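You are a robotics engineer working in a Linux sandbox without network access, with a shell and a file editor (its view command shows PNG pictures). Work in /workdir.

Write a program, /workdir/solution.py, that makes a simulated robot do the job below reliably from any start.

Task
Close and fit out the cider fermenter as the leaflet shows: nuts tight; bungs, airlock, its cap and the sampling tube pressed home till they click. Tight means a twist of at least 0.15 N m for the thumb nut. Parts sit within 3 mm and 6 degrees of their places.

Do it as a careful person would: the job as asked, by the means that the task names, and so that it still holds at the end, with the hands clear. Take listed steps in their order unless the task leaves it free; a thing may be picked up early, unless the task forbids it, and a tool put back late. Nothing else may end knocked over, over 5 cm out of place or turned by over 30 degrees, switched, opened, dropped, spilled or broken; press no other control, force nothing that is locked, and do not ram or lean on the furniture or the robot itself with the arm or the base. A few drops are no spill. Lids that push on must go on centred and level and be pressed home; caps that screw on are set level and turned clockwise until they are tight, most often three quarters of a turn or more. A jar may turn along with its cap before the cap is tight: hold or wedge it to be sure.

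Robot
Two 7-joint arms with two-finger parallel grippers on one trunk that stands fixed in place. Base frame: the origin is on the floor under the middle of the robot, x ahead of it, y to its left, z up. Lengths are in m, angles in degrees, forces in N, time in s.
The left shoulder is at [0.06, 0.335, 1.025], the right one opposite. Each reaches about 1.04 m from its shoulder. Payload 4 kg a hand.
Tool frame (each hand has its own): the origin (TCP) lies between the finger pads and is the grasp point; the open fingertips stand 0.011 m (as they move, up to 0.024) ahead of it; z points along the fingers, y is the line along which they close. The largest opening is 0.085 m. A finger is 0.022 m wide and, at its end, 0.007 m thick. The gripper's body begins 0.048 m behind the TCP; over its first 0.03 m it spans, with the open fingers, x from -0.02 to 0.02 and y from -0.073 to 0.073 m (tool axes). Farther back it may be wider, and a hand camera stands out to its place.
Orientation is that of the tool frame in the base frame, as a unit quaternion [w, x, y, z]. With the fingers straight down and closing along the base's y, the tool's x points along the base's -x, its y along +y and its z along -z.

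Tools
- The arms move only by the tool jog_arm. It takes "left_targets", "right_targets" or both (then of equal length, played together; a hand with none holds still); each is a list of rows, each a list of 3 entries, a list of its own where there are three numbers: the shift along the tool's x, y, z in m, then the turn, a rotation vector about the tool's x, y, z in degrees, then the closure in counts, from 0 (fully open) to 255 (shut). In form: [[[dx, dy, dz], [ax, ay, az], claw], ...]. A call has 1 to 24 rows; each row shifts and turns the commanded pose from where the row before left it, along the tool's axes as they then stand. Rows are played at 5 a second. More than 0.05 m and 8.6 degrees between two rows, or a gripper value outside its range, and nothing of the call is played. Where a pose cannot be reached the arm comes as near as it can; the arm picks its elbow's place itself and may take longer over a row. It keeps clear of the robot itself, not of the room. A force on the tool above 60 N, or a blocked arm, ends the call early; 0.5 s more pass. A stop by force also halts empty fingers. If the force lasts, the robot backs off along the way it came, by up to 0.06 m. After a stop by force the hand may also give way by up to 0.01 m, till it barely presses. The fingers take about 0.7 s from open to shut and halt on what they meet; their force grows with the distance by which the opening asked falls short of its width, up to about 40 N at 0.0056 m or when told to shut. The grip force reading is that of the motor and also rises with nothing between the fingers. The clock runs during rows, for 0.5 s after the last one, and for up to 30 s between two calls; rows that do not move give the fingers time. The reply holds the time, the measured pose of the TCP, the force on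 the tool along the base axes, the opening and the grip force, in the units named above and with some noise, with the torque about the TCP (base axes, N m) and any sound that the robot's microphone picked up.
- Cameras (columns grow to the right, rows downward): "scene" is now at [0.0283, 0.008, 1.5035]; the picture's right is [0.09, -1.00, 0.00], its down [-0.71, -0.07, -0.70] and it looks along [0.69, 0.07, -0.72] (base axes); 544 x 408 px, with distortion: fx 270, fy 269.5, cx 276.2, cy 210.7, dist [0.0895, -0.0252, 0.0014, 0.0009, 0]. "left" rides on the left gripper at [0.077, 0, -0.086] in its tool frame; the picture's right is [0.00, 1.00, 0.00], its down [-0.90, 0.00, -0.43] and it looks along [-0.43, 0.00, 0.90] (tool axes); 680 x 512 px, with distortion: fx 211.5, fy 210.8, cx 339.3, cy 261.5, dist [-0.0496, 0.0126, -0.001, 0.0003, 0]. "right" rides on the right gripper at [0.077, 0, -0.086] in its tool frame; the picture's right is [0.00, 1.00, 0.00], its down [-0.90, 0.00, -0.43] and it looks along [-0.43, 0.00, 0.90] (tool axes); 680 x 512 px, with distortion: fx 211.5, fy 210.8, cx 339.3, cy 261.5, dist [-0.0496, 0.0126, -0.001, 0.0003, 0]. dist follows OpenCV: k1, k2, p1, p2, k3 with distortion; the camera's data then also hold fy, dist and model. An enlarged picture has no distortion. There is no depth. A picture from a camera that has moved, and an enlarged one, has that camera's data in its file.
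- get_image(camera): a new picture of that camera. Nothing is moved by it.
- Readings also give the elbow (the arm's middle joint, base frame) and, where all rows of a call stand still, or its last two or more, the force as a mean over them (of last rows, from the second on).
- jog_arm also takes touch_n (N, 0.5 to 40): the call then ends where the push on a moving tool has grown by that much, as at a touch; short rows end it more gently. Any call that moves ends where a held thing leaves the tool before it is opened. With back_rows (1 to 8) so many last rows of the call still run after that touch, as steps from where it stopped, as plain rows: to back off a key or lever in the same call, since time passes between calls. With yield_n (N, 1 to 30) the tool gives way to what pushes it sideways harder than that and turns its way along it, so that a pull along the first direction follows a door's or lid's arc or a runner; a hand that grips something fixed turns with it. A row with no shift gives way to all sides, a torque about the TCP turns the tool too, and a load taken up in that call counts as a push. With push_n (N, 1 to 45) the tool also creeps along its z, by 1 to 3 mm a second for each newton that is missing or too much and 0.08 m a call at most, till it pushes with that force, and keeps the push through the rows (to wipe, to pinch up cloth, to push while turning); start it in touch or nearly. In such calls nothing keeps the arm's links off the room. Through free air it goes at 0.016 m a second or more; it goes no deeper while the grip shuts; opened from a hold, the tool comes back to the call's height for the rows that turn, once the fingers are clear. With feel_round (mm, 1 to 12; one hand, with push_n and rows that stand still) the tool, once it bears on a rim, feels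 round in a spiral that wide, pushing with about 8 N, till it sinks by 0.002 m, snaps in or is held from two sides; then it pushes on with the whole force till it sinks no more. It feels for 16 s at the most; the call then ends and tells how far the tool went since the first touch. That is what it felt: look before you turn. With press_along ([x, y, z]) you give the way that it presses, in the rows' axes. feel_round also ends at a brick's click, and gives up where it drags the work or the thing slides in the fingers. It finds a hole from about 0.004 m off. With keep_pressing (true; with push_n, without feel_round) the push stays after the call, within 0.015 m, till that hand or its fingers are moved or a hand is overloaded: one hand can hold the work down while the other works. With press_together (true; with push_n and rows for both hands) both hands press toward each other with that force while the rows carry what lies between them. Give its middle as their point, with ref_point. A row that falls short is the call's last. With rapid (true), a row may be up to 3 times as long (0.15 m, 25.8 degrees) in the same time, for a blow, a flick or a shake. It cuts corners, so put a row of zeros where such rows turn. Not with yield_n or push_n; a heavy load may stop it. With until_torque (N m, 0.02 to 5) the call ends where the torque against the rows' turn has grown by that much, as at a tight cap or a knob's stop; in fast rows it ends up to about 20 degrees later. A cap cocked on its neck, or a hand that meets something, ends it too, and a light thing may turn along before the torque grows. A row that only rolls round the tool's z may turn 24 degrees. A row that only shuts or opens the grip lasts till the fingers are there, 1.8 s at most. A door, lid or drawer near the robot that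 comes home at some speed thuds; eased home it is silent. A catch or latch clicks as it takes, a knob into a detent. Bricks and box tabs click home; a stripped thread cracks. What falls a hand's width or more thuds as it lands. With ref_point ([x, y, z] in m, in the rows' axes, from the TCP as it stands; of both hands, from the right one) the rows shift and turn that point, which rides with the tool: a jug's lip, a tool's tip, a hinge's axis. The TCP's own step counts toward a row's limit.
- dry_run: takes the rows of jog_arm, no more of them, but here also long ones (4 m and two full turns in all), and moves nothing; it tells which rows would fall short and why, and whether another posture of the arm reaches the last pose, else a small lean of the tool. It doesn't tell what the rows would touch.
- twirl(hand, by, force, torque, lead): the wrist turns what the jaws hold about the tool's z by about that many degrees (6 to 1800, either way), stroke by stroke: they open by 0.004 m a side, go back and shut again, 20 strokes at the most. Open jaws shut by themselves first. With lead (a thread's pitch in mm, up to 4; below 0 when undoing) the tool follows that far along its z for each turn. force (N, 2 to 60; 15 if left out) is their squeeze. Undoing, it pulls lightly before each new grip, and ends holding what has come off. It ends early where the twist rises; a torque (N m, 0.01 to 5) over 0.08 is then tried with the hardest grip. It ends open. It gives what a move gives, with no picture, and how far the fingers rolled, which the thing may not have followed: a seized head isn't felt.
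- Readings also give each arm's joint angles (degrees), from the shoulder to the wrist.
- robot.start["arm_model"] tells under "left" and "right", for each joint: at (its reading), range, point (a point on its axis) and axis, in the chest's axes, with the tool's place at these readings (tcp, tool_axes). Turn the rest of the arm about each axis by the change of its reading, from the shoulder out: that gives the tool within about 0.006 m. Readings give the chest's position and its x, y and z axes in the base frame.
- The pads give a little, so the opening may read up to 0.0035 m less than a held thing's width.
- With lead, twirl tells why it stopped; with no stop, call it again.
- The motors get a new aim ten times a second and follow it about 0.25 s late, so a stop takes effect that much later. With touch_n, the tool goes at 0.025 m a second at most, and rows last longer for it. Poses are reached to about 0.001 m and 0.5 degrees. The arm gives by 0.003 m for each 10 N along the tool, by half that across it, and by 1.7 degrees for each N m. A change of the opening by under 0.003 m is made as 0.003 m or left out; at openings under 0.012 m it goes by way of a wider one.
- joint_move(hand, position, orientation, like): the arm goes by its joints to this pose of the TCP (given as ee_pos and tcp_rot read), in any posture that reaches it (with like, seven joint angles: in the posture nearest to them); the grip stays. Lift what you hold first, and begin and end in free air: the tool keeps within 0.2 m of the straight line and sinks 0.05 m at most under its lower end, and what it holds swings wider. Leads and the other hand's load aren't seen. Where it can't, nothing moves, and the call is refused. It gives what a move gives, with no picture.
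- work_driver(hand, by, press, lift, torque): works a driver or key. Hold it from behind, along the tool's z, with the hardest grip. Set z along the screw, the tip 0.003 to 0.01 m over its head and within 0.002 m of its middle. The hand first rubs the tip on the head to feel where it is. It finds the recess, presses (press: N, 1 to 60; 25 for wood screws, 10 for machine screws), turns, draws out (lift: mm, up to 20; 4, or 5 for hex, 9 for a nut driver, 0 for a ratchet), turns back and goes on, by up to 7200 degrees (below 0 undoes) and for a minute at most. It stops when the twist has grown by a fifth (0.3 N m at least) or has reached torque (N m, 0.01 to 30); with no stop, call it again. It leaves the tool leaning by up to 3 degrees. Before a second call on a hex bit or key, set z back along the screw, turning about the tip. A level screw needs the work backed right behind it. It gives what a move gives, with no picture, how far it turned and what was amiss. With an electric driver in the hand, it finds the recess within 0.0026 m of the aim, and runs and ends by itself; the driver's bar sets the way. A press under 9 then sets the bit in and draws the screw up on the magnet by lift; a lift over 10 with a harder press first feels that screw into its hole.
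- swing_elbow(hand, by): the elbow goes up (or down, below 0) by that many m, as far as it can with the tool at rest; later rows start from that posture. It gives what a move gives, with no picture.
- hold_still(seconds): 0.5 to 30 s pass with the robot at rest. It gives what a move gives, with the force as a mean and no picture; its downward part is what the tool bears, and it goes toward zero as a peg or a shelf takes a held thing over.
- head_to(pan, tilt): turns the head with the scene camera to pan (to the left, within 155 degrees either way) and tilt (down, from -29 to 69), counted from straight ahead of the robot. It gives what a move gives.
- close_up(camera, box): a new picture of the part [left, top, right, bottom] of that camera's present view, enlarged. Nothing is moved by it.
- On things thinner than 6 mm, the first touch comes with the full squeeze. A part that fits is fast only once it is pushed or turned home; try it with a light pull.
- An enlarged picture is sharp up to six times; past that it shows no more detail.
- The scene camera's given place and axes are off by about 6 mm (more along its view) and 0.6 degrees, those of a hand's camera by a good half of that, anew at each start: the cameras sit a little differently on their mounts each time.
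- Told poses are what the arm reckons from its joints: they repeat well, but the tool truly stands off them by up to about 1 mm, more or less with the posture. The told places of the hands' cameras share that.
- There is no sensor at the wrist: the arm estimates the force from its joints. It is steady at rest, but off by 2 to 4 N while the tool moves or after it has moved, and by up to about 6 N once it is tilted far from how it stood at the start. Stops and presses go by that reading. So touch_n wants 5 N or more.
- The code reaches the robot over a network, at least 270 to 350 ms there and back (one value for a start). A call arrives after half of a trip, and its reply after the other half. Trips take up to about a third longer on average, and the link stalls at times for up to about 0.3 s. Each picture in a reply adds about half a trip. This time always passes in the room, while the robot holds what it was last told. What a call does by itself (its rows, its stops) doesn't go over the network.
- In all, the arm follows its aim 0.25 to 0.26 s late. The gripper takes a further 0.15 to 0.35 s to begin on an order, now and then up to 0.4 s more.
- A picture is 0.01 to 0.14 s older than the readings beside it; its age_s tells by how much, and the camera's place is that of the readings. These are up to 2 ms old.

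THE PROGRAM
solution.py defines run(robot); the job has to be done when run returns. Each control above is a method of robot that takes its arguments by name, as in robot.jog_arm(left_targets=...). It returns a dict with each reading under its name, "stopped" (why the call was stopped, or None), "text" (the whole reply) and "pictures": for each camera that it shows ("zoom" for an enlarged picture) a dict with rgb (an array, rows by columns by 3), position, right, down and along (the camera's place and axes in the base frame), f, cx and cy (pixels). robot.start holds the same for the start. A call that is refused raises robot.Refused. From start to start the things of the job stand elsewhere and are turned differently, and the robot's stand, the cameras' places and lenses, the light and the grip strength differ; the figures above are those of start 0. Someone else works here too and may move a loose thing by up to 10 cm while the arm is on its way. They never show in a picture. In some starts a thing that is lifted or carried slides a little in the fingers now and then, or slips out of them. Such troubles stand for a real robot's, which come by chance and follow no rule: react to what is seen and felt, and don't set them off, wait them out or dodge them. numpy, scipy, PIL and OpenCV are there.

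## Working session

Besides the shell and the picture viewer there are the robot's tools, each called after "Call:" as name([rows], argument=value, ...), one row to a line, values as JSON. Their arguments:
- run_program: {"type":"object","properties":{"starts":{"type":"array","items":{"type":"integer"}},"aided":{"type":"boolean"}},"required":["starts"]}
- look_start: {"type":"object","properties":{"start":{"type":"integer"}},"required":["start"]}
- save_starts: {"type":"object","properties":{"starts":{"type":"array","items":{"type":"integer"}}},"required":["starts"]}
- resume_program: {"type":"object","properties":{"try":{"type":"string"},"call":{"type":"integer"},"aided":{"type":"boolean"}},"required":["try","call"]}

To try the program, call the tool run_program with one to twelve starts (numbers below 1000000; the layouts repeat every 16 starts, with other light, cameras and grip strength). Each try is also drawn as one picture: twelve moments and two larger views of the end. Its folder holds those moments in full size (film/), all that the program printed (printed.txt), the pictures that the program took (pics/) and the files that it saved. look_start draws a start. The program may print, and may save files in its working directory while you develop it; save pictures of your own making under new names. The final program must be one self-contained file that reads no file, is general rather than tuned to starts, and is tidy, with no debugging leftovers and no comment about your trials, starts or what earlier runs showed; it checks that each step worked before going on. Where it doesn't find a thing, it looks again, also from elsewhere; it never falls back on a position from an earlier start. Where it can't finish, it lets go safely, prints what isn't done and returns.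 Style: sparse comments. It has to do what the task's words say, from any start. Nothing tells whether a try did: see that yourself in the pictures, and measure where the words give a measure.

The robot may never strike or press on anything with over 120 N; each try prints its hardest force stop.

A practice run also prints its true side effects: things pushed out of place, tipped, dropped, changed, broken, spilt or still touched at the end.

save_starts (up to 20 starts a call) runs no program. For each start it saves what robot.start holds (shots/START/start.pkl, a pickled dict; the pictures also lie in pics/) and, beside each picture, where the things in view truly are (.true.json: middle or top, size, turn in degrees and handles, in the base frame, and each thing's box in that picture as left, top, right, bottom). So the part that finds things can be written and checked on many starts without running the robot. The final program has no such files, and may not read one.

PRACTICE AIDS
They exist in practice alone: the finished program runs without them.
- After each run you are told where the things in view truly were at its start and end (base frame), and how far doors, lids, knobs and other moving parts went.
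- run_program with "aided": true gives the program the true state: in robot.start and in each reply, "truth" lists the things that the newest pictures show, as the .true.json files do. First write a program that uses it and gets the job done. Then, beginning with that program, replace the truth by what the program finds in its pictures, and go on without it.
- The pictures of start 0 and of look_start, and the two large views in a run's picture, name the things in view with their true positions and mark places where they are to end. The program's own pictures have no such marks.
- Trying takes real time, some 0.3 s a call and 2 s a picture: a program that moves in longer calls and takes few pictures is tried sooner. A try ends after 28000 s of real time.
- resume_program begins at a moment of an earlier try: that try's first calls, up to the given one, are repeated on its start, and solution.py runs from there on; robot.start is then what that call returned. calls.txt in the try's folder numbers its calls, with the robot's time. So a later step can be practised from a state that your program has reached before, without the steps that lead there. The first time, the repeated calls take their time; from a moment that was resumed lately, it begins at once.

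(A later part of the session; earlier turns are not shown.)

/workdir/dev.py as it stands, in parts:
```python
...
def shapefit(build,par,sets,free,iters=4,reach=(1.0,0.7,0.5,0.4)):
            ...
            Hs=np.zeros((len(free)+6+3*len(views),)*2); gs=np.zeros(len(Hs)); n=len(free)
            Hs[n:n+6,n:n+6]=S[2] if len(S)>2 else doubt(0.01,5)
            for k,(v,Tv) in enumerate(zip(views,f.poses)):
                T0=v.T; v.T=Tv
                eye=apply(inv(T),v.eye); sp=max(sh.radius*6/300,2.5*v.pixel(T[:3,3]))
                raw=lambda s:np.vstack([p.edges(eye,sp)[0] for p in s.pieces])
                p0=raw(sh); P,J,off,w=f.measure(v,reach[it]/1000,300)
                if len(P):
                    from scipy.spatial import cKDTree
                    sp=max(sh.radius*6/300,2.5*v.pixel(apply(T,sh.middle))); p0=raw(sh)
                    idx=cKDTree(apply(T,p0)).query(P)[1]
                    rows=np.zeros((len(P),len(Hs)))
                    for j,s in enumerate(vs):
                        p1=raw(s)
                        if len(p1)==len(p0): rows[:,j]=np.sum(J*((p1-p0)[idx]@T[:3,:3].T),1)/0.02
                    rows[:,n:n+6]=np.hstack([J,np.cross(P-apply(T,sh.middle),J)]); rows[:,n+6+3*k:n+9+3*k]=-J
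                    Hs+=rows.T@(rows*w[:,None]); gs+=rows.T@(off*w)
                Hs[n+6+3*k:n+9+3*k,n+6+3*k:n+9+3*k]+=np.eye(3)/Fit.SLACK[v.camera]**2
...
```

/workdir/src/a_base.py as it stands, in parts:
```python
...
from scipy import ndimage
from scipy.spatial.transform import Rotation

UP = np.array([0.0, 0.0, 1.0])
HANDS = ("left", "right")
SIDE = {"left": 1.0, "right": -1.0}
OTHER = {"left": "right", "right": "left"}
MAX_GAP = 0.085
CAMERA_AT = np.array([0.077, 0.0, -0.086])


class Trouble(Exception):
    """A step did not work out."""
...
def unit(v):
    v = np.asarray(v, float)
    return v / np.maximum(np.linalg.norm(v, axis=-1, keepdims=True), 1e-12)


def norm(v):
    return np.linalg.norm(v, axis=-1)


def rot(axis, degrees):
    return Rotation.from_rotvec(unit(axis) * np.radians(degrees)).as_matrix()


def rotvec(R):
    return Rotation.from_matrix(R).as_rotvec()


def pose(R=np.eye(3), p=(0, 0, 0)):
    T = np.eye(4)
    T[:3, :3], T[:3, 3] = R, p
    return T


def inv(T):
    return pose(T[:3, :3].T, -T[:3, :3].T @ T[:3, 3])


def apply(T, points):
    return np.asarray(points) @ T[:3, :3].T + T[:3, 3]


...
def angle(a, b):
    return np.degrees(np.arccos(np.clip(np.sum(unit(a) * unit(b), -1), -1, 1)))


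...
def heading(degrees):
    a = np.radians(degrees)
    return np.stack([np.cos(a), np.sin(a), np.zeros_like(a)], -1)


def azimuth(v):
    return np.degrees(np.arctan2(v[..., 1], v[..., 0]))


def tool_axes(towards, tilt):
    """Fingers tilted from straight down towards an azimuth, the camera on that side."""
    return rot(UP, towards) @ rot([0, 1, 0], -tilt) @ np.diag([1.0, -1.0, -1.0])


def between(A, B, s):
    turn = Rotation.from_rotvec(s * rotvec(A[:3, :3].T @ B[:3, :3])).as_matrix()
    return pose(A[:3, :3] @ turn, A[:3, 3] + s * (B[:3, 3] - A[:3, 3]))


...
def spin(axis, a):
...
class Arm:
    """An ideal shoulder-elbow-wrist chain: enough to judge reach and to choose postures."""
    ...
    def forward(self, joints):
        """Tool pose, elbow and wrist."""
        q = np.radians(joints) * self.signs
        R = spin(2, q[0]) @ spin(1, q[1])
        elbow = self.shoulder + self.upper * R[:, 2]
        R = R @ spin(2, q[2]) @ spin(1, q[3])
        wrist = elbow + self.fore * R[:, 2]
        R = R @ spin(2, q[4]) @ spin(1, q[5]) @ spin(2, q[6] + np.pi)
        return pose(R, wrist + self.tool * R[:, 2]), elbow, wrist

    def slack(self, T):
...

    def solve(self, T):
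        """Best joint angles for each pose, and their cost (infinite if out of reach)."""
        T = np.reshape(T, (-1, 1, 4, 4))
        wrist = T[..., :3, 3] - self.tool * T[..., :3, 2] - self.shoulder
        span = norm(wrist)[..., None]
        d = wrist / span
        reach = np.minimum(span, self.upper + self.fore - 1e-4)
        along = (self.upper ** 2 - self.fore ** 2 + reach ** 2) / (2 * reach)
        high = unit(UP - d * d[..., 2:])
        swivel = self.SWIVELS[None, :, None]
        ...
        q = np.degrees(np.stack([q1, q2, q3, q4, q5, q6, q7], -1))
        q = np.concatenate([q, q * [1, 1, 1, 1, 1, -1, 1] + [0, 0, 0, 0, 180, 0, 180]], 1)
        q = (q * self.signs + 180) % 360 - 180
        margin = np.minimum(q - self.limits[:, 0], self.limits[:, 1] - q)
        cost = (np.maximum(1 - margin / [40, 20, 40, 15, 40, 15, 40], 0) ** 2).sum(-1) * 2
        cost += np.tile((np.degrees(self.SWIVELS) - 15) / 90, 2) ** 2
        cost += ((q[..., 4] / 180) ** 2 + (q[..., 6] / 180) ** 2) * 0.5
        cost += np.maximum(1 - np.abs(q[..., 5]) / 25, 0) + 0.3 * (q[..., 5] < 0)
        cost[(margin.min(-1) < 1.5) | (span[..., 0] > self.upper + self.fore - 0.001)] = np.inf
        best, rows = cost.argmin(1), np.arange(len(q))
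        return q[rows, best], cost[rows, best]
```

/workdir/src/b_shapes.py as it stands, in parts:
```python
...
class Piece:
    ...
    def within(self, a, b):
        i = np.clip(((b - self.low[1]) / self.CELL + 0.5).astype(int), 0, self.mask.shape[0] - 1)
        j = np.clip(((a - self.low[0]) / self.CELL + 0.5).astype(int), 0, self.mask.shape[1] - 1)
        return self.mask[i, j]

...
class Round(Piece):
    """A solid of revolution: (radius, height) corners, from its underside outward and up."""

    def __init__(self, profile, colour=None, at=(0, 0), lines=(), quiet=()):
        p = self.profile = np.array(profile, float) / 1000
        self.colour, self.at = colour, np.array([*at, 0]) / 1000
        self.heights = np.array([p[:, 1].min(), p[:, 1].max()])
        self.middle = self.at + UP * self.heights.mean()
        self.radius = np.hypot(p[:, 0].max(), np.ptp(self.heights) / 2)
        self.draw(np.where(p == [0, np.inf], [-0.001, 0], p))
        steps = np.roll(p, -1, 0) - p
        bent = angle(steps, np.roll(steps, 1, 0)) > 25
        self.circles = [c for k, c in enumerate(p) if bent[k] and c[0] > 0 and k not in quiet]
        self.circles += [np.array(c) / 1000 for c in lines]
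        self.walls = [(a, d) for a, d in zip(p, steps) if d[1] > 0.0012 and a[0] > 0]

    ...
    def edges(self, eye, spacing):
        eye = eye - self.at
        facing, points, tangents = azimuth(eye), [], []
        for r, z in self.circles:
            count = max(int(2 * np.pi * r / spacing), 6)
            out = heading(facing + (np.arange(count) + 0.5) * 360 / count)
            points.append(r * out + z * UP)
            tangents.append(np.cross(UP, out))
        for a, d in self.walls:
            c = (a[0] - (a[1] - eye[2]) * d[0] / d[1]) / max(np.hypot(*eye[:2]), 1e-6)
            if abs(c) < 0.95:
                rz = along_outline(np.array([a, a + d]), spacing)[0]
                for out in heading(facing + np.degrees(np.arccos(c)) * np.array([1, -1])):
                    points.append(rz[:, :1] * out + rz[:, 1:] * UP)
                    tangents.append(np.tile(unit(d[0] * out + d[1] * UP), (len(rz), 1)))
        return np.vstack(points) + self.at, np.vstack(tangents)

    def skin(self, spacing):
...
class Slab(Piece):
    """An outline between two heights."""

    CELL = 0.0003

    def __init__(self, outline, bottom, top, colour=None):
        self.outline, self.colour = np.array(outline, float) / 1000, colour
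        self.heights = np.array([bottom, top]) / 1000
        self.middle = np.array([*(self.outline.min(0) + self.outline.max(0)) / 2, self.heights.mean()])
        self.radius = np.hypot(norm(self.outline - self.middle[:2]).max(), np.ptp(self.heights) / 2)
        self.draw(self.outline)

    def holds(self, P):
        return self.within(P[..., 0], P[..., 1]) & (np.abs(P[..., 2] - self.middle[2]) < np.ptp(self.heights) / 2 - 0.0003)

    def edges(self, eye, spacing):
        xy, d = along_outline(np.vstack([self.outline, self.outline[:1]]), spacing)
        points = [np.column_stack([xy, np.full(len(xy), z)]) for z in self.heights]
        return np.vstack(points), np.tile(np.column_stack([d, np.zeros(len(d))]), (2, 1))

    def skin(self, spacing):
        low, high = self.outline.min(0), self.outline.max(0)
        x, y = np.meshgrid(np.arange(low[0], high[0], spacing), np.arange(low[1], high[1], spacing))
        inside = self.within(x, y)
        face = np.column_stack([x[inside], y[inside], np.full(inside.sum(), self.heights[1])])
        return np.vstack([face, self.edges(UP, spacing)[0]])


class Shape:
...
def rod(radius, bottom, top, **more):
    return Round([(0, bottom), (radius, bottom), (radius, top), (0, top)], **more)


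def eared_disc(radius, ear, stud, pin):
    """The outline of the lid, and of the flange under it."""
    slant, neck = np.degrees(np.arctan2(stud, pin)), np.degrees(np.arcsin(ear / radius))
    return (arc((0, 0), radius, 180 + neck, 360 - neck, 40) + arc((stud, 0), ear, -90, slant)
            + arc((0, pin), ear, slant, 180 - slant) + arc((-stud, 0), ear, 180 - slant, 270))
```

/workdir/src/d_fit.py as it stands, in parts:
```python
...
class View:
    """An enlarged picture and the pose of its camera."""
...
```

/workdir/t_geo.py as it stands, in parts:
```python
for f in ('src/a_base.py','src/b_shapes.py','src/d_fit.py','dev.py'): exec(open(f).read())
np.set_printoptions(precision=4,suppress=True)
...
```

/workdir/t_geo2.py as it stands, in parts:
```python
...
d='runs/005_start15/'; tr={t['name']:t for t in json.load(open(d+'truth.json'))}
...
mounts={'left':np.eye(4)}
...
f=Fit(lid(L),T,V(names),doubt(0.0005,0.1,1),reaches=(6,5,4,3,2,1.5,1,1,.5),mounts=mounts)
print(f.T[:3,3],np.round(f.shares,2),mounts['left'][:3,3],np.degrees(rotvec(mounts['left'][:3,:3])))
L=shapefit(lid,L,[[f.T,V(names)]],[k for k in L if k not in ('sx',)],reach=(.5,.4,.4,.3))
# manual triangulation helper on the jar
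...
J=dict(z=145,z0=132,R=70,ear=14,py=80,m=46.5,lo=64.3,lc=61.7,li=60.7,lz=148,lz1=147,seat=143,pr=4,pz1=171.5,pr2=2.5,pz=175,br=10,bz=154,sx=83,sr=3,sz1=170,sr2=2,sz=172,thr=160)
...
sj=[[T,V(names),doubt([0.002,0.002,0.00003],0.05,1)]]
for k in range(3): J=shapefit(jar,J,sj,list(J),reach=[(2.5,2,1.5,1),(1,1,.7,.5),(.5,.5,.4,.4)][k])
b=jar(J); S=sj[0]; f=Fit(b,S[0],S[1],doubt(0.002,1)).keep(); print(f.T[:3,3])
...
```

View /tmp/a.png

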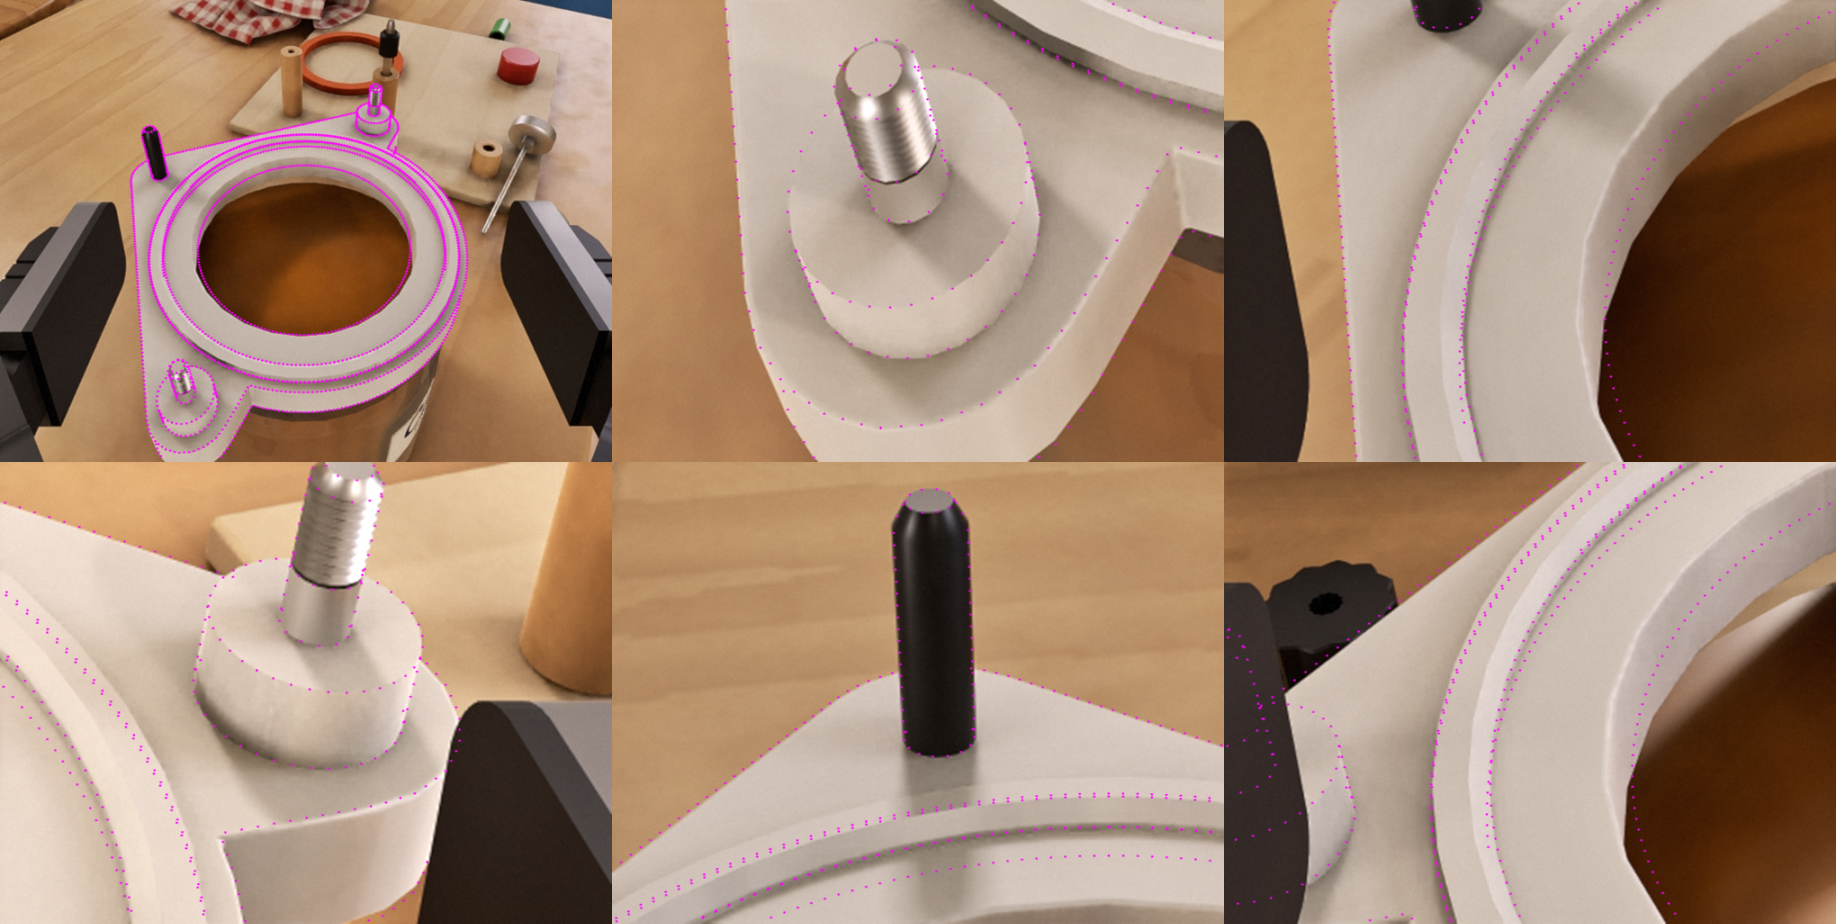

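```bash
cd /workdir; export OMP_NUM_THREADS=1 OPENBLAS_NUM_THREADS=1; sed -i 's/^J=dict(z=145,z0=132.*/J=dict(z=146,z0=132,R=69.8,ear=14,py=80,m=48,lo=66,lc=62.5,li=60.7,lz=150,lz1=148,seat=146,pr=3.85,pz1=172,pr2=2.5,pz=175,br=9,bz=154.7,sx=83,sr=3,sz1=170.5,sr2=2,sz=172,thr=161)/; s/\[(2.5,2,1.5,1),(1,1,.7,.5),(.5,.5,.4,.4)\]/[(1,1,1,.7),(.7,.7,.5,.5),(.5,.5,.4,.4)]/; s/^L=shapefit/#/' t_geo2.py; sed -i "s/for n in ('jarL1_0'.*/for n in ('jarL1_4','jarL2_3','jarL2_4')],'\/tmp\/a.png',3,0.9)/" t_geo2.py;  python3 t_geo2.py | tail -3
```

```text
  shares [0.74 0.7  0.83 0.77 0.69 0.73 0.62 0.77 0.78 0.61 0.68 0.75 0.67]
z=145.56(1.00) z0=131.83(0.12) R=69.97(0.04) ear=14.01(0.03) py=79.98(0.07) m=48.72(0.03) lo=66.02(0.03) lc=62.46(1.00) li=60.70(0.03) lz=148.61(0.06) lz1=146.57(0.06) seat=145.55(0.06) pr=3.86(1.00) pz1=171.94(1.00) pr2=2.47(0.09) pz=174.92(0.14) br=8.99(0.03) bz=154.56(0.09) sx=83.09(0.04) sr=2.98(0.03) sz1=170.42(0.17) sr2=1.99(0.07) sz=171.88(0.15) thr=160.88(0.15)
[0.6547 0.1308 0.7399]
```

View /tmp/a.png

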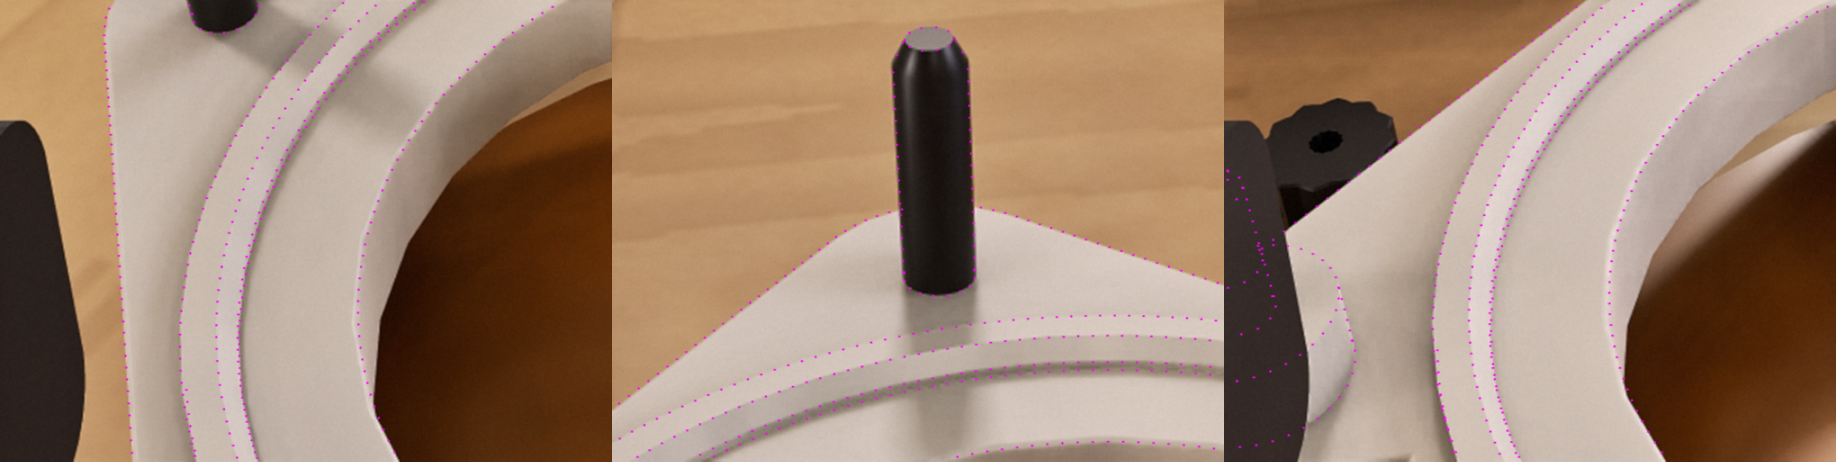

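```bash
cd /workdir
python3 - <<'E'
s=open('src/a_base.py').read()
s=s.replace('''    def solve(self, T):
        """Best joint angles for each pose, and their cost (infinite if out of reach)."""''','''    def solve(self, T, near=None):
        """Best joint angles for each pose, and their cost (infinite if out of reach)."""''')
s=s.replace('''        cost[(margin''','''        if near is not None:
            cost += np.abs(q - near).max(-1) / 150
        cost[(margin''')
s=s.replace('''        """Tool pose, elbow and wrist."""
        q = np.radians(joints) * self.signs
        R = spin(2, q[0]) @ spin(1, q[1])
        elbow = self.shoulder + self.upper * R[:, 2]
        R = R @ spin(2, q[2]) @ spin(1, q[3])
        wrist = elbow + self.fore * R[:, 2]
        R = R @ spin(2, q[4]) @ spin(1, q[5]) @ spin(2, q[6] + np.pi)
        return pose(R, wrist + self.tool * R[:, 2]), elbow, wrist
''','''        """Tool poses, elbows and wrists."""
        q = (np.radians(joints) * self.signs).T
        R = spin(2, q[0]) @ spin(1, q[1])
        elbow = self.shoulder + self.upper * R[..., 2]
        R = R @ spin(2, q[2]) @ spin(1, q[3])
        wrist = elbow + self.fore * R[..., 2]
        R = R @ spin(2, q[4]) @ spin(1, q[5]) @ spin(2, q[6] + np.pi)
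        return pose(R, wrist + self.tool * R[..., 2]), elbow, wrist
''')
s=s.replace('''    T = np.eye(4)
    T[:3, :3], T[:3, 3] = R, p
    return T


def inv(T):
    return pose(T[:3, :3].T, -T[:3, :3].T @ T[:3, 3])


def apply(T, points):
    return np.asarray(points) @ T[:3, :3].T + T[:3, 3]
''','''    T = np.zeros(np.broadcast_shapes(np.shape(R)[:-2], np.shape(p)[:-1]) + (4, 4))
    T[..., :3, :3], T[..., :3, 3], T[..., 3, 3] = R, p, 1
    return T


def inv(T):
    return np.linalg.inv(T)


def apply(T, points):
    """Points carried by one pose, or by each of many."""
    shift = T[..., None, :3, 3] if np.ndim(points) > 1 else T[..., :3, 3]
    return np.asarray(points) @ np.swapaxes(T[..., :3, :3], -1, -2) + shift
''')
s=s.replace('''    return Rotation.from_rotvec(unit(axis) * np.radians(degrees)).as_matrix()''','''    return Rotation.from_rotvec(unit(axis) * np.radians(degrees)[..., None]).as_matrix()''')
s=s.replace("from scipy.spatial.transform","from scipy.spatial import cKDTree\nfrom scipy.spatial.transform")
s=s.replace("CAMERA_AT = np.array([0.077, 0.0, -0.086])\n","CAMERA_AT = np.array([0.077, 0.0, -0.086])\nCAMERA_AXES = np.array([[0, -0.9023, -0.431], [1, 0, 0], [0, -0.431, 0.9023]])\n")
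open('src/a_base.py','w').write(s)
E
cat > src/c_parts.py <<'E'


# ---------------------------------------------------------------- the things of the job

STUDS = np.array([[-0.083, 0, 0], [0.083, 0, 0]])
SEAT, LID_LEVEL, STUD_TOP, PIN_TOP = 0.1456, 0.1546, 0.172, 0.175
LID_PLATE, PORT_TOP, BOARD = 0.008, 0.0185, 0.010
PORTS = {"red": (90, 16.5, 11.0), "blue": (210, 14.8, 9.4), "yellow": (330, 13.05, 7.7)}


def port_at(colour):
    return 0.031 * heading(float(PORTS[colour][0]))


def make_jar():
    flange = Slab(eared_disc(70, 14, 83, 80), 131.8, 145.6, "white", bore=62)
    rim = Round([(48.7, 131.8), (66, 131.8), (66, 148.6), (62.5, 148.6), (60.7, 146.6), (60.7, 145.6), (48.7, 145.6)],
                quiet=(0, 1, 4), lines=[(66, 145.6)])
    pin = Round([(0, 145.6), (3.86, 145.6), (3.86, 172), (2.5, 175), (0, 175)], "black", (0, 80), quiet=(2,))
    pieces = [flange, rim, pin, rod(64, 0, 130, plain=True)]
    for at in STUDS[:, :2] * 1000:
        stud = [(0, 154.6), (3, 154.6), (3, 170.4), (2, 171.9), (0, 171.9)]
        pieces += [rod(9, 145.6, 154.6, at=at), Round(stud, at=at, quiet=(2,), lines=[(3, 160.9)])]
    return Shape(*pieces, grain=0.004)


def make_lid():
    pieces = [Slab(eared_disc(66, 14, 83, 80), 0, 8.1, "white")]
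    for colour, (_, outer, inner) in PORTS.items():
        collar = [(inner, 8.1), (outer, 8.1), (outer, 18.5), (inner + 0.8, 18.5), (inner, 17.7)]
        pieces.append(Round(collar, at=port_at(colour)[:2] * 1000, quiet=(0, 3), lines=[(outer, 12.5)]))
    for at, r in (((-83, 0), 3.64), ((83, 0), 3.64), ((0, 80), 4.6)):
        pieces.append(Round([(r, 7), (r + 1, 7), (r + 1, 8.1), (r, 8.1)], at=at, quiet=(0, 1, 2)))
    return Shape(*pieces, grain=0.004)
E
python3 - <<'E'
s=open('/workdir/src/b_shapes.py').read()
s=s.replace("at=(0, 0), lines=(), quiet=()):","at=(0, 0), lines=(), quiet=(), plain=False):")
s=s.replace('''        bent = angle(steps, np.roll(steps, 1, 0)) > 25
''','''        bent = (angle(steps, np.roll(steps, 1, 0)) > 25) & (not plain)
''')
s=s.replace("if d[1] > 0.0012 and a[0] > 0]","if d[1] > 0.0012 and a[0] > 0 and not plain]")
s=s.replace("facing, points, tangents = azimuth(eye), [], []","facing, points, tangents = azimuth(eye), [np.zeros((0, 3))], [np.zeros((0, 3))]")
s=s.replace('''    """An outline between two heights."""''','''    """An outline between two heights, with a bore in its middle."""''')
s=s.replace("def __init__(self, outline, bottom, top, colour=None):\n        self.outline, self.colour = np.array(outline, float) / 1000, colour","def __init__(self, outline, bottom, top, colour=None, bore=0):\n        self.outline, self.colour, self.bore = np.array(outline, float) / 1000, colour, bore / 1000")
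s=s.replace('''        return self.within(P[..., 0], P[..., 1]) & (np.abs(P[..., 2] - self.middle[2]) < np.ptp(self.heights) / 2 - 0.0003)''','''        level = np.abs(P[..., 2] - self.middle[2]) < np.ptp(self.heights) / 2 - 0.0003
        return level & self.within(P[..., 0], P[..., 1]) & (norm(P[..., :2]) >= self.bore)''')
s=s.replace("inside = self.within(x, y)\n","inside = self.within(x, y) & (np.hypot(x, y) >= self.bore)\n")
open('/workdir/src/b_shapes.py','w').write(s)
E
cat > src/f_rig.py <<'E'


# ---------------------------------------------------------------- the robot

def fingertip(gap):
    """How far the fingertips stand ahead of the TCP."""
    return 0.024 - 0.057 + np.sqrt(0.057 ** 2 - (gap / 2 - 0.006) ** 2)


class Gripper:
    """Boxes round the fingers, the palm, the camera and the wrist, in the tool frame."""

    def __init__(self, gap, camera=True):
        g, tip = gap / 2, fingertip(gap)
        finger = [[-0.011, g, tip - 0.038, 0.011, g + 0.007, tip],
                  [-0.0135, g + 0.002, tip - 0.052, 0.0135, g + 0.018, tip - 0.034],
                  [-0.0195, g - 0.004, tip - 0.078, 0.0195, g + 0.027, tip - 0.048]]
        boxes = np.array(finger + [[a, -e, c, d, -b, f] for a, b, c, d, e, f in finger])
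        body = [[-0.02, -0.063 - g / 4, -0.105, 0.02, 0.063 + g / 4, -0.05],
                [-0.038, -0.043, -0.15, 0.038, 0.043, -0.072],
                [-0.045, -0.045, -0.35, 0.045, 0.045, -0.14]]
        boxes = np.vstack([boxes, body] + [[0.02, -0.048, -0.17, 0.095, 0.048, -0.078]] * camera)
        self.centres, self.halves = (boxes[:, :3] + boxes[:, 3:]) / 2, (boxes[:, 3:] - boxes[:, :3]) / 2
        signs = np.array([[x, y, z] for x in (-1, 1) for y in (-1, 1) for z in (-1, 1)])
        self.corners = self.centres[:, None] + self.halves[:, None] * signs

    def distances(self, points):
        """From each box to the nearest of the points."""
        out = np.abs(points[:, None] - self.centres) - self.halves
        return (norm(np.maximum(out, 0)) + np.minimum(out.max(-1), 0)).min(0, initial=1.0)

    def hides(self, points, eye):
        rays = (eye - points)[:, None] + 1e-12
        a = (self.centres - self.halves - 0.0005 - points[:, None]) / rays
        b = (self.centres + self.halves + 0.0005 - points[:, None]) / rays
        enter, leave = np.minimum(a, b).max(-1), np.maximum(a, b).min(-1)
        return ((enter < leave) & (leave > 0) & (enter < 1)).any(1)


def hand_balls(gap):
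    """Balls (x, y, z, radius) that cover the hand, in the tool frame."""
    g, tip = gap / 2, fingertip(gap)
    half = [[0, g + 0.004, tip - 0.01, 0.015], [0, g + 0.008, tip - 0.032, 0.018], [0, g + 0.012, tip - 0.06, 0.026],
            [0, 0.045, -0.08, 0.033], [0.07, 0.025, -0.1, 0.034], [0.06, 0.025, -0.145, 0.038]]
    middle = [[0, 0, z, 0.05] for z in (-0.09, -0.13, -0.175, -0.22, -0.265, -0.31)]
    return np.array(half + [[x, -y, z, r] for x, y, z, r in half] + middle)


class Rig:
    """The robot's controls, in poses of the base frame."""

    def __init__(self, robot):
        self.robot, self.state = robot, robot.start
        self.arms = {hand: Arm(hand, robot.start) for hand in HANDS}
        self.claw = {hand: 0 for hand in HANDS}
        self.lenses = robot.start["pictures"]
        self.mounts = {camera: np.eye(4) for camera in self.lenses}
        self.sounds = []

    def call(self, name, **arguments):
        reply = getattr(self.robot, name)(**arguments)
        if "time" in reply:
            self.state = reply
        return reply

    def tool(self, hand):
        w, x, y, z = self.state[hand + "_tcp_rot"]
        return pose(Rotation.from_quat([x, y, z, w]).as_matrix(), self.state[hand + "_ee_pos"])

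    def joints(self, hand):
        return np.array(self.state[hand + "_joint angles"], float)

    def gap(self, hand):
        return float(self.state[hand + "_finger_gap"])

    def force(self, hand):
        return np.array(self.state[hand + "_wrist_force"], float)

    def rows(self, hand, path, step=0.04, first=None):
        A, rows = self.tool(hand) if first is None else first, []
        for B in path:
            D = inv(A) @ B
            count = int(max(norm(D[:3, 3]) / step, np.degrees(norm(rotvec(D[:3, :3]))) / 8)) + 1
            stops = [between(A, B, k / count) for k in range(count + 1)]
            for D in (inv(P) @ Q for P, Q in zip(stops, stops[1:])):
                rows.append([D[:3, 3].tolist(), np.degrees(rotvec(D[:3, :3])).tolist(), self.claw[hand]])
            A = B
        return rows

    def play(self, hand, rows, **options):
        for k in range(0, len(rows), 24):
            reply = self.call("jog_arm", **{hand + "_targets": rows[k:k + 24]}, **options)
            if reply["stopped"]:
                break
        return reply

    def still(self, hand, count):
        return [[[0, 0, 0], [0, 0, 0], self.claw[hand]]] * count

    def slide(self, hand, *path, step=0.04, **options):
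        return self.play(hand, self.rows(hand, path, step), **options)

    def open_to(self, hand, gap):
        self.claw[hand] = int(np.clip(round(255 * (1 - gap / MAX_GAP)), 0, 255))
        return self.play(hand, self.still(hand, 2))

    def swing(self, hand, T, joints):
        x, y, z, w = Rotation.from_matrix(T[:3, :3]).as_quat()
        return self.call("joint_move", hand=hand, position=T[:3, 3].tolist(), orientation=[w, x, y, z], like=joints.tolist())

    def camera_pose(self, camera):
        if camera in HANDS:
            return self.tool(camera) @ pose(CAMERA_AXES, CAMERA_AT)
        lens = self.lenses[camera]
        return pose(np.column_stack([lens[k] for k in ("right", "down", "along")]), lens["position"])

    def picture(self, camera, points, border=0.01):
        """An enlarged view round the points, or None if they lie outside the camera's sight."""
        lens, X = self.lenses[camera], apply(inv(self.camera_pose(camera)), np.atleast_2d(points))
        if X[:, 2].min() < 0.02:
            return None
        xy = X[:, :2] / X[:, 2:]
        r2 = np.minimum(np.sum(xy ** 2, 1, keepdims=True), 3.5)
        uv = [lens["cx"], lens["cy"]] + lens["f"] * xy * (1 + lens["dist"][0] * r2 + lens["dist"][1] * r2 ** 2)
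        size, middle = np.array(lens["rgb"].shape[1::-1]), (uv.min(0) + uv.max(0)) / 2
        if np.any((middle < 0) | (middle > size)):
            return None
        share = np.clip(((np.ptp(uv, axis=0) + 2 * lens["f"] * border / X[:, 2].mean()) / size).max(), 1 / 6, 0.95)
        corner = np.clip(middle - share * size / 2, 0, size * (1 - share))
        box = [int(v) for v in (*corner, *(corner + share * size))]
        picture = self.call("close_up", camera=camera, box=box)["pictures"]["zoom"]
        screens = [(Gripper(self.gap(hand), hand != camera), self.tool(hand)) for hand in HANDS]
        return View(camera, picture, self.mounts[camera], screens)
E
cat > src/g_paths.py <<'E'


# ---------------------------------------------------------------- getting about

class Thing:
    def __init__(self, name, shape, T):
        self.name, self.shape, self.T = name, shape, T

    @property
    def points(self):
        return apply(self.T, self.shape.skin)

    @property
    def middle(self):
        return apply(self.T, self.shape.middle)


class Mover(Rig):
    """Moves the arms so that they keep off the table and what stands on it."""

    MARGIN = 0.025

    def __init__(self, robot):
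        super().__init__(robot)
        self.things, self.clutter, self.table = {}, {}, None
        self.held = {hand: None for hand in HANDS}
        self.dice = np.random.default_rng(0)

    def obstacles(self, *without):
        clouds = [t.points for name, t in self.things.items() if name not in without]
        return np.vstack(clouds + list(self.clutter.values()) + [np.zeros((1, 3))])

    def balls(self, hand, joints, gap=None):
        """Centres and radii of balls that cover the arm and its load, in each posture."""
        T, elbow, wrist = self.arms[hand].forward(joints)
        balls = hand_balls(self.gap(hand) if gap is None else gap)
        if self.held[hand]:
            load = self.held[hand].points
            load = load[np.unique(np.round(load / 0.02), axis=0, return_index=True)[1]]
            balls = np.vstack([balls, np.column_stack([load, np.full(len(load), 0.008)])])
        shoulder = self.arms[hand].shoulder
        links = [wrist + s * (elbow - wrist) for s in np.linspace(0.15, 1, 6)] + [elbow + s * (shoulder - elbow) for s in (0.2, 0.4)]
        centres = np.concatenate([apply(T, balls[:, :3]), np.stack(links, 1)], 1)
        return centres, np.concatenate([balls[:, 3], np.full(len(links), 0.055)])

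    def room_for(self, hand, other_at=None):
        """A function that tells how much room the arm has in each of some postures."""
        tree = cKDTree(self.obstacles())
        other = OTHER[hand]
        others, sizes = self.balls(other, (self.joints(other) if other_at is None else other_at)[None])

        def room(joints):
            centres, radii = self.balls(hand, joints)
            free = np.minimum(tree.query(centres, distance_upper_bound=0.12)[0], 0.12)
            free = np.minimum(free, centres[..., 2] - self.table)
            free = np.minimum(free, (norm(centres[:, :, None] - others[0]) - sizes).min(-1) - 0.015)
            trunk = np.maximum(centres[..., 0] - 0.15, np.abs(centres[..., 1]) - 0.2)
            return (np.minimum(free, trunk) - radii).min(1)
        return room

    def way_is_clear(self, hand, postures, room, ends):
        way = np.vstack([np.linspace(a, b, int(np.abs(b - a).max() / 2.5) + 2) for a, b in zip(postures, postures[1:])])
        tcp = self.arms[hand].forward(way)[0][:, :3, 3]
        if self.held[hand] and tcp[:, 0].min() < min(tcp[0, 0], tcp[-1, 0], 0.58) - 0.03:
            return False
        need = np.minimum(ends[0] + 0.25 * norm(tcp - tcp[0]), ends[1] + 0.25 * norm(tcp - tcp[-1]))
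        need = np.minimum(need - 0.003, self.MARGIN)
        return (room(way[::5]) > need[::5]).all() and (room(way) > need).all()

    def ways(self, hand, goal):
        """Clear ways through joint space, the short ones first."""
        arm, start, room = self.arms[hand], self.joints(hand), self.room_for(hand)
        ends = room(np.array([start, goal]))
        if self.way_is_clear(hand, [start, goal], room, ends):
            yield [goal]
        for spread, stops in ((8, 1), (20, 1), (15, 2), (35, 2)):
            shares = np.sort(self.dice.uniform(0.0, 1.0, (150, stops, 1)), 1)
            vias = start + shares * (goal - start) + spread * self.dice.normal([0, -0.8, 0, 0, 0, 0, 0], 1, (150, stops, 7))
            vias = np.clip(vias, arm.limits[:, 0] + 6, arm.limits[:, 1] - 6)
            options = [[start, *via, goal] for via in vias if room(via).min() > self.MARGIN]
            for postures in sorted(options, key=lambda p: np.abs(np.diff(p, axis=0)).max(1).sum() + 0.2 * np.abs(np.diff(p, axis=0)).sum()):
                if self.way_is_clear(hand, postures, room, ends):
                    yield postures[1:]

    def legs(self, hand, a, b):
        """Splits a straight way in joint space into legs that stay near their chords."""
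        tcp = self.arms[hand].forward(np.linspace(a, b, 15))[0][:, :3, 3]
        if norm(tcp - np.linspace(tcp[0], tcp[-1], 15)).max() < 0.14 and tcp[:, 2].min() > min(tcp[0, 2], tcp[-1, 2]) - 0.03:
            return [b]
        return self.legs(hand, a, (a + b) / 2) + self.legs(hand, (a + b) / 2, b)

    def travel(self, hand, T, goal=None):
        arm = self.arms[hand]
        if goal is None:
            goal, cost = (x[0] for x in arm.solve(T, self.joints(hand)))
            if not np.isfinite(cost):
                raise Trouble(f"the {hand} hand cannot reach its goal")
        for _ in range(4):
            start = self.joints(hand)
            way = next(self.ways(hand, goal), None)
            if way is None:
                break
            stops = [q for a, b in zip([start] + way, way) for q in self.legs(hand, a, b)]
            try:
                for q in stops:
                    reply = self.swing(hand, T if q is stops[-1] else arm.forward(q)[0], q)
                    if reply["stopped"]:
                        raise Trouble(f"the {hand} arm was stopped on its way: {reply['stopped']}")
                return
            except self.robot.Refused:
                continue
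        raise Trouble(f"no clear way for the {hand} arm")

    def viewpoints(self, hand, target, sights, distances, other_at=None):
        """Poses, postures and costs, best first, from which the hand's camera looks along one of the sights."""
        poses = []
        for sight in np.atleast_2d(sights):
            base = tool_axes(azimuth(sight), angle(sight, -UP))
            for roll in range(0, 360, 30):
                for aim in (25, 45, 60):
                    R = rot(sight, roll) @ base @ rot([0, 1, 0], aim)
                    poses += [pose(R, target - d * unit(sight) - R @ CAMERA_AT) for d in distances]
        poses = np.array(poses)
        joints, cost = self.arms[hand].solve(poses, self.joints(hand))
        order = np.argsort(cost)[:min(np.isfinite(cost).sum(), 400)]
        if len(order):
            order = order[self.room_for(hand, other_at)(joints[order]) > self.MARGIN]
        return poses[order], joints[order], cost[order]

    def look(self, hand, target, sights, distances):
        poses, joints, _ = self.viewpoints(hand, target, sights, distances)
        if not len(poses):
            raise Trouble(f"the {hand} hand finds no place to look from")
        self.travel(hand, poses[0], joints[0])

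    def park(self, hand):
        T = pose(tool_axes(-15.0 * SIDE[hand], 35.0), [0.5, 0.52 * SIDE[hand], self.table + 0.36])
        if norm(self.tool(hand)[:3, 3] - T[:3, 3]) > 0.02:
            self.travel(hand, T)


def sight(towards, slant):
    """The direction that looks down, slanted towards an azimuth."""
    return heading(np.asarray(towards, float)) * np.sin(np.radians(slant))[..., None] - UP * np.cos(np.radians(slant))[..., None]
E
cat > src/x_log.py <<'E'

import json, os, time
np.set_printoptions(precision=4, suppress=True, linewidth=200)
_call=Rig.call
def _logged(self,name,**kw):
    n=self.__dict__['ncall']=self.__dict__.get('ncall',0)+1
    try: r=_call(self,name,**kw)
    except self.robot.Refused as e:
        self.ncall-=1
        open('log.txt','a').write(f'REFUSED {name} {e}\n'); raise
    with open('log.txt','a') as f:
        h=kw.get('hand') or ('left' if 'left_targets' in kw else 'right' if 'right_targets' in kw else None)
        o={k:(np.round(v,3).tolist() if not isinstance(v,(str,bool)) else v) for k,v in kw.items() if not k.endswith('_targets') and k not in('hand','orientation')}
        s=f'#{n} {name} {h or ""} {o}'
        if h and 'time' in r:
            s+=f" rows={len(kw.get(h+'_targets',[]))} t={r['time']} p={r[h+'_ee_pos']} q={np.round(r[h+'_joint angles']).astype(int).tolist()} F={r[h+'_wrist_force']} M={r[h+'_wrist_torque']} gap={r[h+'_finger_gap']} gf={r[h+'_grip_force']}"
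            s+=' | '+' ; '.join(l for l in r['text'].split('\n') if not l.startswith(('left_','right_','time','chest','head pan','left joints','right joints','truth')))
        f.write(s+'\n')
    if 'truth' in r: self.truth=r['truth']
    return r
Rig.call=_logged
def save_view(name,v):
    cv2.imwrite(name+'.png',v.rgb[:,:,::-1])
    json.dump(dict(position=v.eye.tolist(),right=v.T[:3,0].tolist(),down=v.T[:3,1].tolist(),along=v.T[:3,2].tolist(),f=v.f,cx=v.centre[0],cy=v.centre[1],camera=v.camera,
       hands=[[float(2*(s.centres[0,1]-s.halves[0,1])),T.tolist()] for s,T in v.screens if isinstance(s,Gripper)]),open(name+'.json','w'))
E
cat > src/x_geo.py <<'E'
def run(robot):
    g=Mover(robot); g.table=0.74
    tr=robot.start['truth']
    def put(tr):
        for i,t in enumerate(tr):
            c=np.array(t['centre']); s=np.array(t['size']); n=t['name']
            if 'board' in n or 'towel' in n: continue
            r=max(s)/2 if t['tilt'] else max(s[:2])/2; z=t['foot_top_z'][1]
            g.clutter[n+str(c.round(2))]=rod(r*1000,740,z*1000).skin(0.008)+[c[0],c[1],0]
            if 'tube' in n: g.clutter['post']=rod(15,740,830).skin(0.008)+[c[0]+0.07,c[1],0]
    put(tr)
    x,z=np.meshgrid(np.arange(0.1,0.7,0.01),np.arange(0.74,1.08,0.01)); g.clutter['leaf']=np.column_stack([np.full(x.size,0.92),x.ravel(),z.ravel()])
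    for h in HANDS: g.park(h)
    tr=g.call('get_image',camera='scene')['truth']; put(tr); json.dump(tr,open('truth.json','w'))
    def shoot(name,h,P,half):
        v=g.picture(h,P,half)
        if v: save_view(name,v)
    t=[t for t in tr if t['name']=='cider fermenter'][0]; R=rot(UP,t['yaw']); J=np.array(t['centre'])-R[:,1]*0.012; J[2]=0.89
    for h in HANDS:
        for k,(az,ti) in enumerate([(0,5),(-60*SIDE[h],40),(10*SIDE[h],40)]):
            g.look(h,J,sight(az,ti),[0.25,0.28]); shoot(f'jar{h}{k}',h,J,0.09)
        for i,t in enumerate(tr):
            n=t['name'].replace(' ','_'); c=np.array(t['centre'])
            if n in('cider_fermenter','fermenter_lid','red_bung') or 'board' in n or 'towel' in n or (c[1]>0.1)!=(h=='left'): continue
            for k,(az,ti) in enumerate([([0,60,-60],8),([-30,0,30,60,-60,90,-90],55)]):
                try: g.look(h,c,sight(az,np.full(len(az),ti)),[0.18,0.21,0.24])
                except Trouble as e:
                    print(n,k,e); continue
                shoot(f'{n}{i}_{k}',h,c,max(t['size'])*0.55+0.004)
                if n=='blue_bung':
                    shoot(f'red_bung_{k}',h,np.array([t for t in tr if t['name']=='red bung'][0]['centre']),0.025); shoot(f'lidboard_{k}',h,c+[0.06,-0.05,0],0.16)
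                if n=='sampling_tube':
                    shoot(f'tubetop_{k}',h,c+[0,0,0.035],0.03); shoot(f'airboard_{k}',h,c+[0,-0.08,-0.05],0.16)
        g.park(h)
    # gripper pictures
    T=pose(tool_axes(0,40),[0.6,0.1,1.08]); g.travel('left',T)
    P=apply(T,[0.01,0,-0.07])
    for k,s in enumerate([T[:3,1]*-1 if T[1,1]<0 else T[:3,1],-T[:3,0]+[0,0.5,0]]):
        g.look('right',P,s,[0.28,0.32,0.36])
        for gap in (0.085,0.03,0):
            g.open_to('left',gap); shoot(f'grip{k}_{int(gap*1000)}','right',P,0.11)
        g.open_to('left',0.085)
E
cat src/{a_base,b_shapes,c_parts,d_fit,f_rig,g_paths,x_log,x_geo}.py > solution.py
cat > t_mock.py <<'E'
import pickle,json,sys,os,numpy as np
os.makedirs('/tmp/mock',exist_ok=True); src=open('/workdir/solution.py').read(); os.chdir('/tmp/mock'); open('log.txt','w')
exec(src)
class R:
    class Refused(Exception): pass
    def __init__(s,n):
        s.start=pickle.load(open(f'/workdir/shots/{n}/start.pkl','rb')); s.tr=json.load(open(f'/workdir/sv/s{n}_truth.json')); s.start['truth']=s.tr; s.s=dict(s.start)
    def joint_move(s,hand,position,orientation,like):
        s.s=dict(s.s); s.s['time']+=np.abs(np.array(like)-s.s[hand+'_joint angles']).max()/20+2; s.s[hand+'_ee_pos']=position; s.s[hand+'_tcp_rot']=orientation; s.s[hand+'_joint angles']=like; return s.s
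    def jog_arm(s,**k): return s.s
    def get_image(s,**k): return {'truth':s.tr}
    def close_up(s,camera,box): return {'pictures':{'zoom':s.start['pictures'][camera]}}
r=R(int(sys.argv[1])); run(r); print(r.s['time'])
E
export OMP_NUM_THREADS=1 OPENBLAS_NUM_THREADS=1; time python3 t_mock.py 10; python3 t_mock.py 14; cut -c1-150 /tmp/mock/log.txt | grep joint_move | head -12
```

```text
airlock_body 0 the right hand finds no place to look from
169.30966134770222
169.7623749084145
#1 joint_move left {'position': [0.5, 0.52, 1.1], 'like': [-41.341, 7.642, -0.0, 98.686, -34.42, 57.63, 71.038]} rows=0 t=6.37809708624725 p=[0.5, 0.5
#2 joint_move right {'position': [0.5, -0.52, 1.1], 'like': [-41.269, 7.576, 0.0, 98.771, -34.41, 57.576, 70.983]} rows=0 t=11.748964378299902 p=[0.5,
#4 joint_move left {'position': [0.647, 0.174, 1.057], 'like': [-11.268, 28.969, -27.09, 75.4, -6.169, 57.101, 52.931]} rows=0 t=15.252626047034315 p=
#6 joint_move left {'position': [0.611, 0.262, 0.998], 'like': [-60.209, 51.129, -62.178, 104.425, -37.751, 32.357, 108.17]} rows=0 t=20.0145696871028
#8 joint_move left {'position': [0.572, 0.121, 1.014], 'like': [-33.711, 31.501, -57.531, 99.566, -5.816, 34.806, 114.819]} rows=0 t=23.61130353887825
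#10 joint_move left {'position': [0.621, 0.298, 0.933], 'like': [-35.757, 37.764, -41.998, 91.534, 1.669, 43.031, 111.202]} rows=0 t=26.38796543367206
#11 joint_move left {'position': [0.645, 0.335, 0.858], 'like': [-34.015, 51.784, -38.645, 78.398, 4.36, 52.984, 97.985]} rows=0 t=29.088978820568894 
#13 joint_move left {'position': [0.63, 0.374, 0.83], 'like': [-27.373, 50.238, 0.0, 92.369, -61.585, 54.939, 31.91]} rows=0 t=34.39274897434307 p=[0.
#15 joint_move left {'position': [0.549, 0.301, 0.883], 'like': [-27.988, 29.846, -29.346, 109.717, -3.67, 28.304, 68.443]} rows=0 t=39.28852857823384
#17 joint_move left {'position': [0.546, 0.385, 0.84], 'like': [-47.591, 45.803, -21.114, 106.47, -49.215, 43.08, 32.24]} rows=0 t=43.56579366648924 p
#19 joint_move left {'position': [0.573, 0.504, 0.89], 'like': [-29.841, 29.428, 0.0, 108.335, -46.995, 27.209, 67.933]} rows=0 t=47.35042601730222 p=
#23 joint_move left {'position': [0.63, 0.57, 0.887], 'like': [-43.74, 39.194, -9.242, 97.457, -56.261, 30.795, 49.551]} rows=0 t=50.26952586983779 p=
real	0m2.664s
user	0m2.402s
sys	0m0.154s
```

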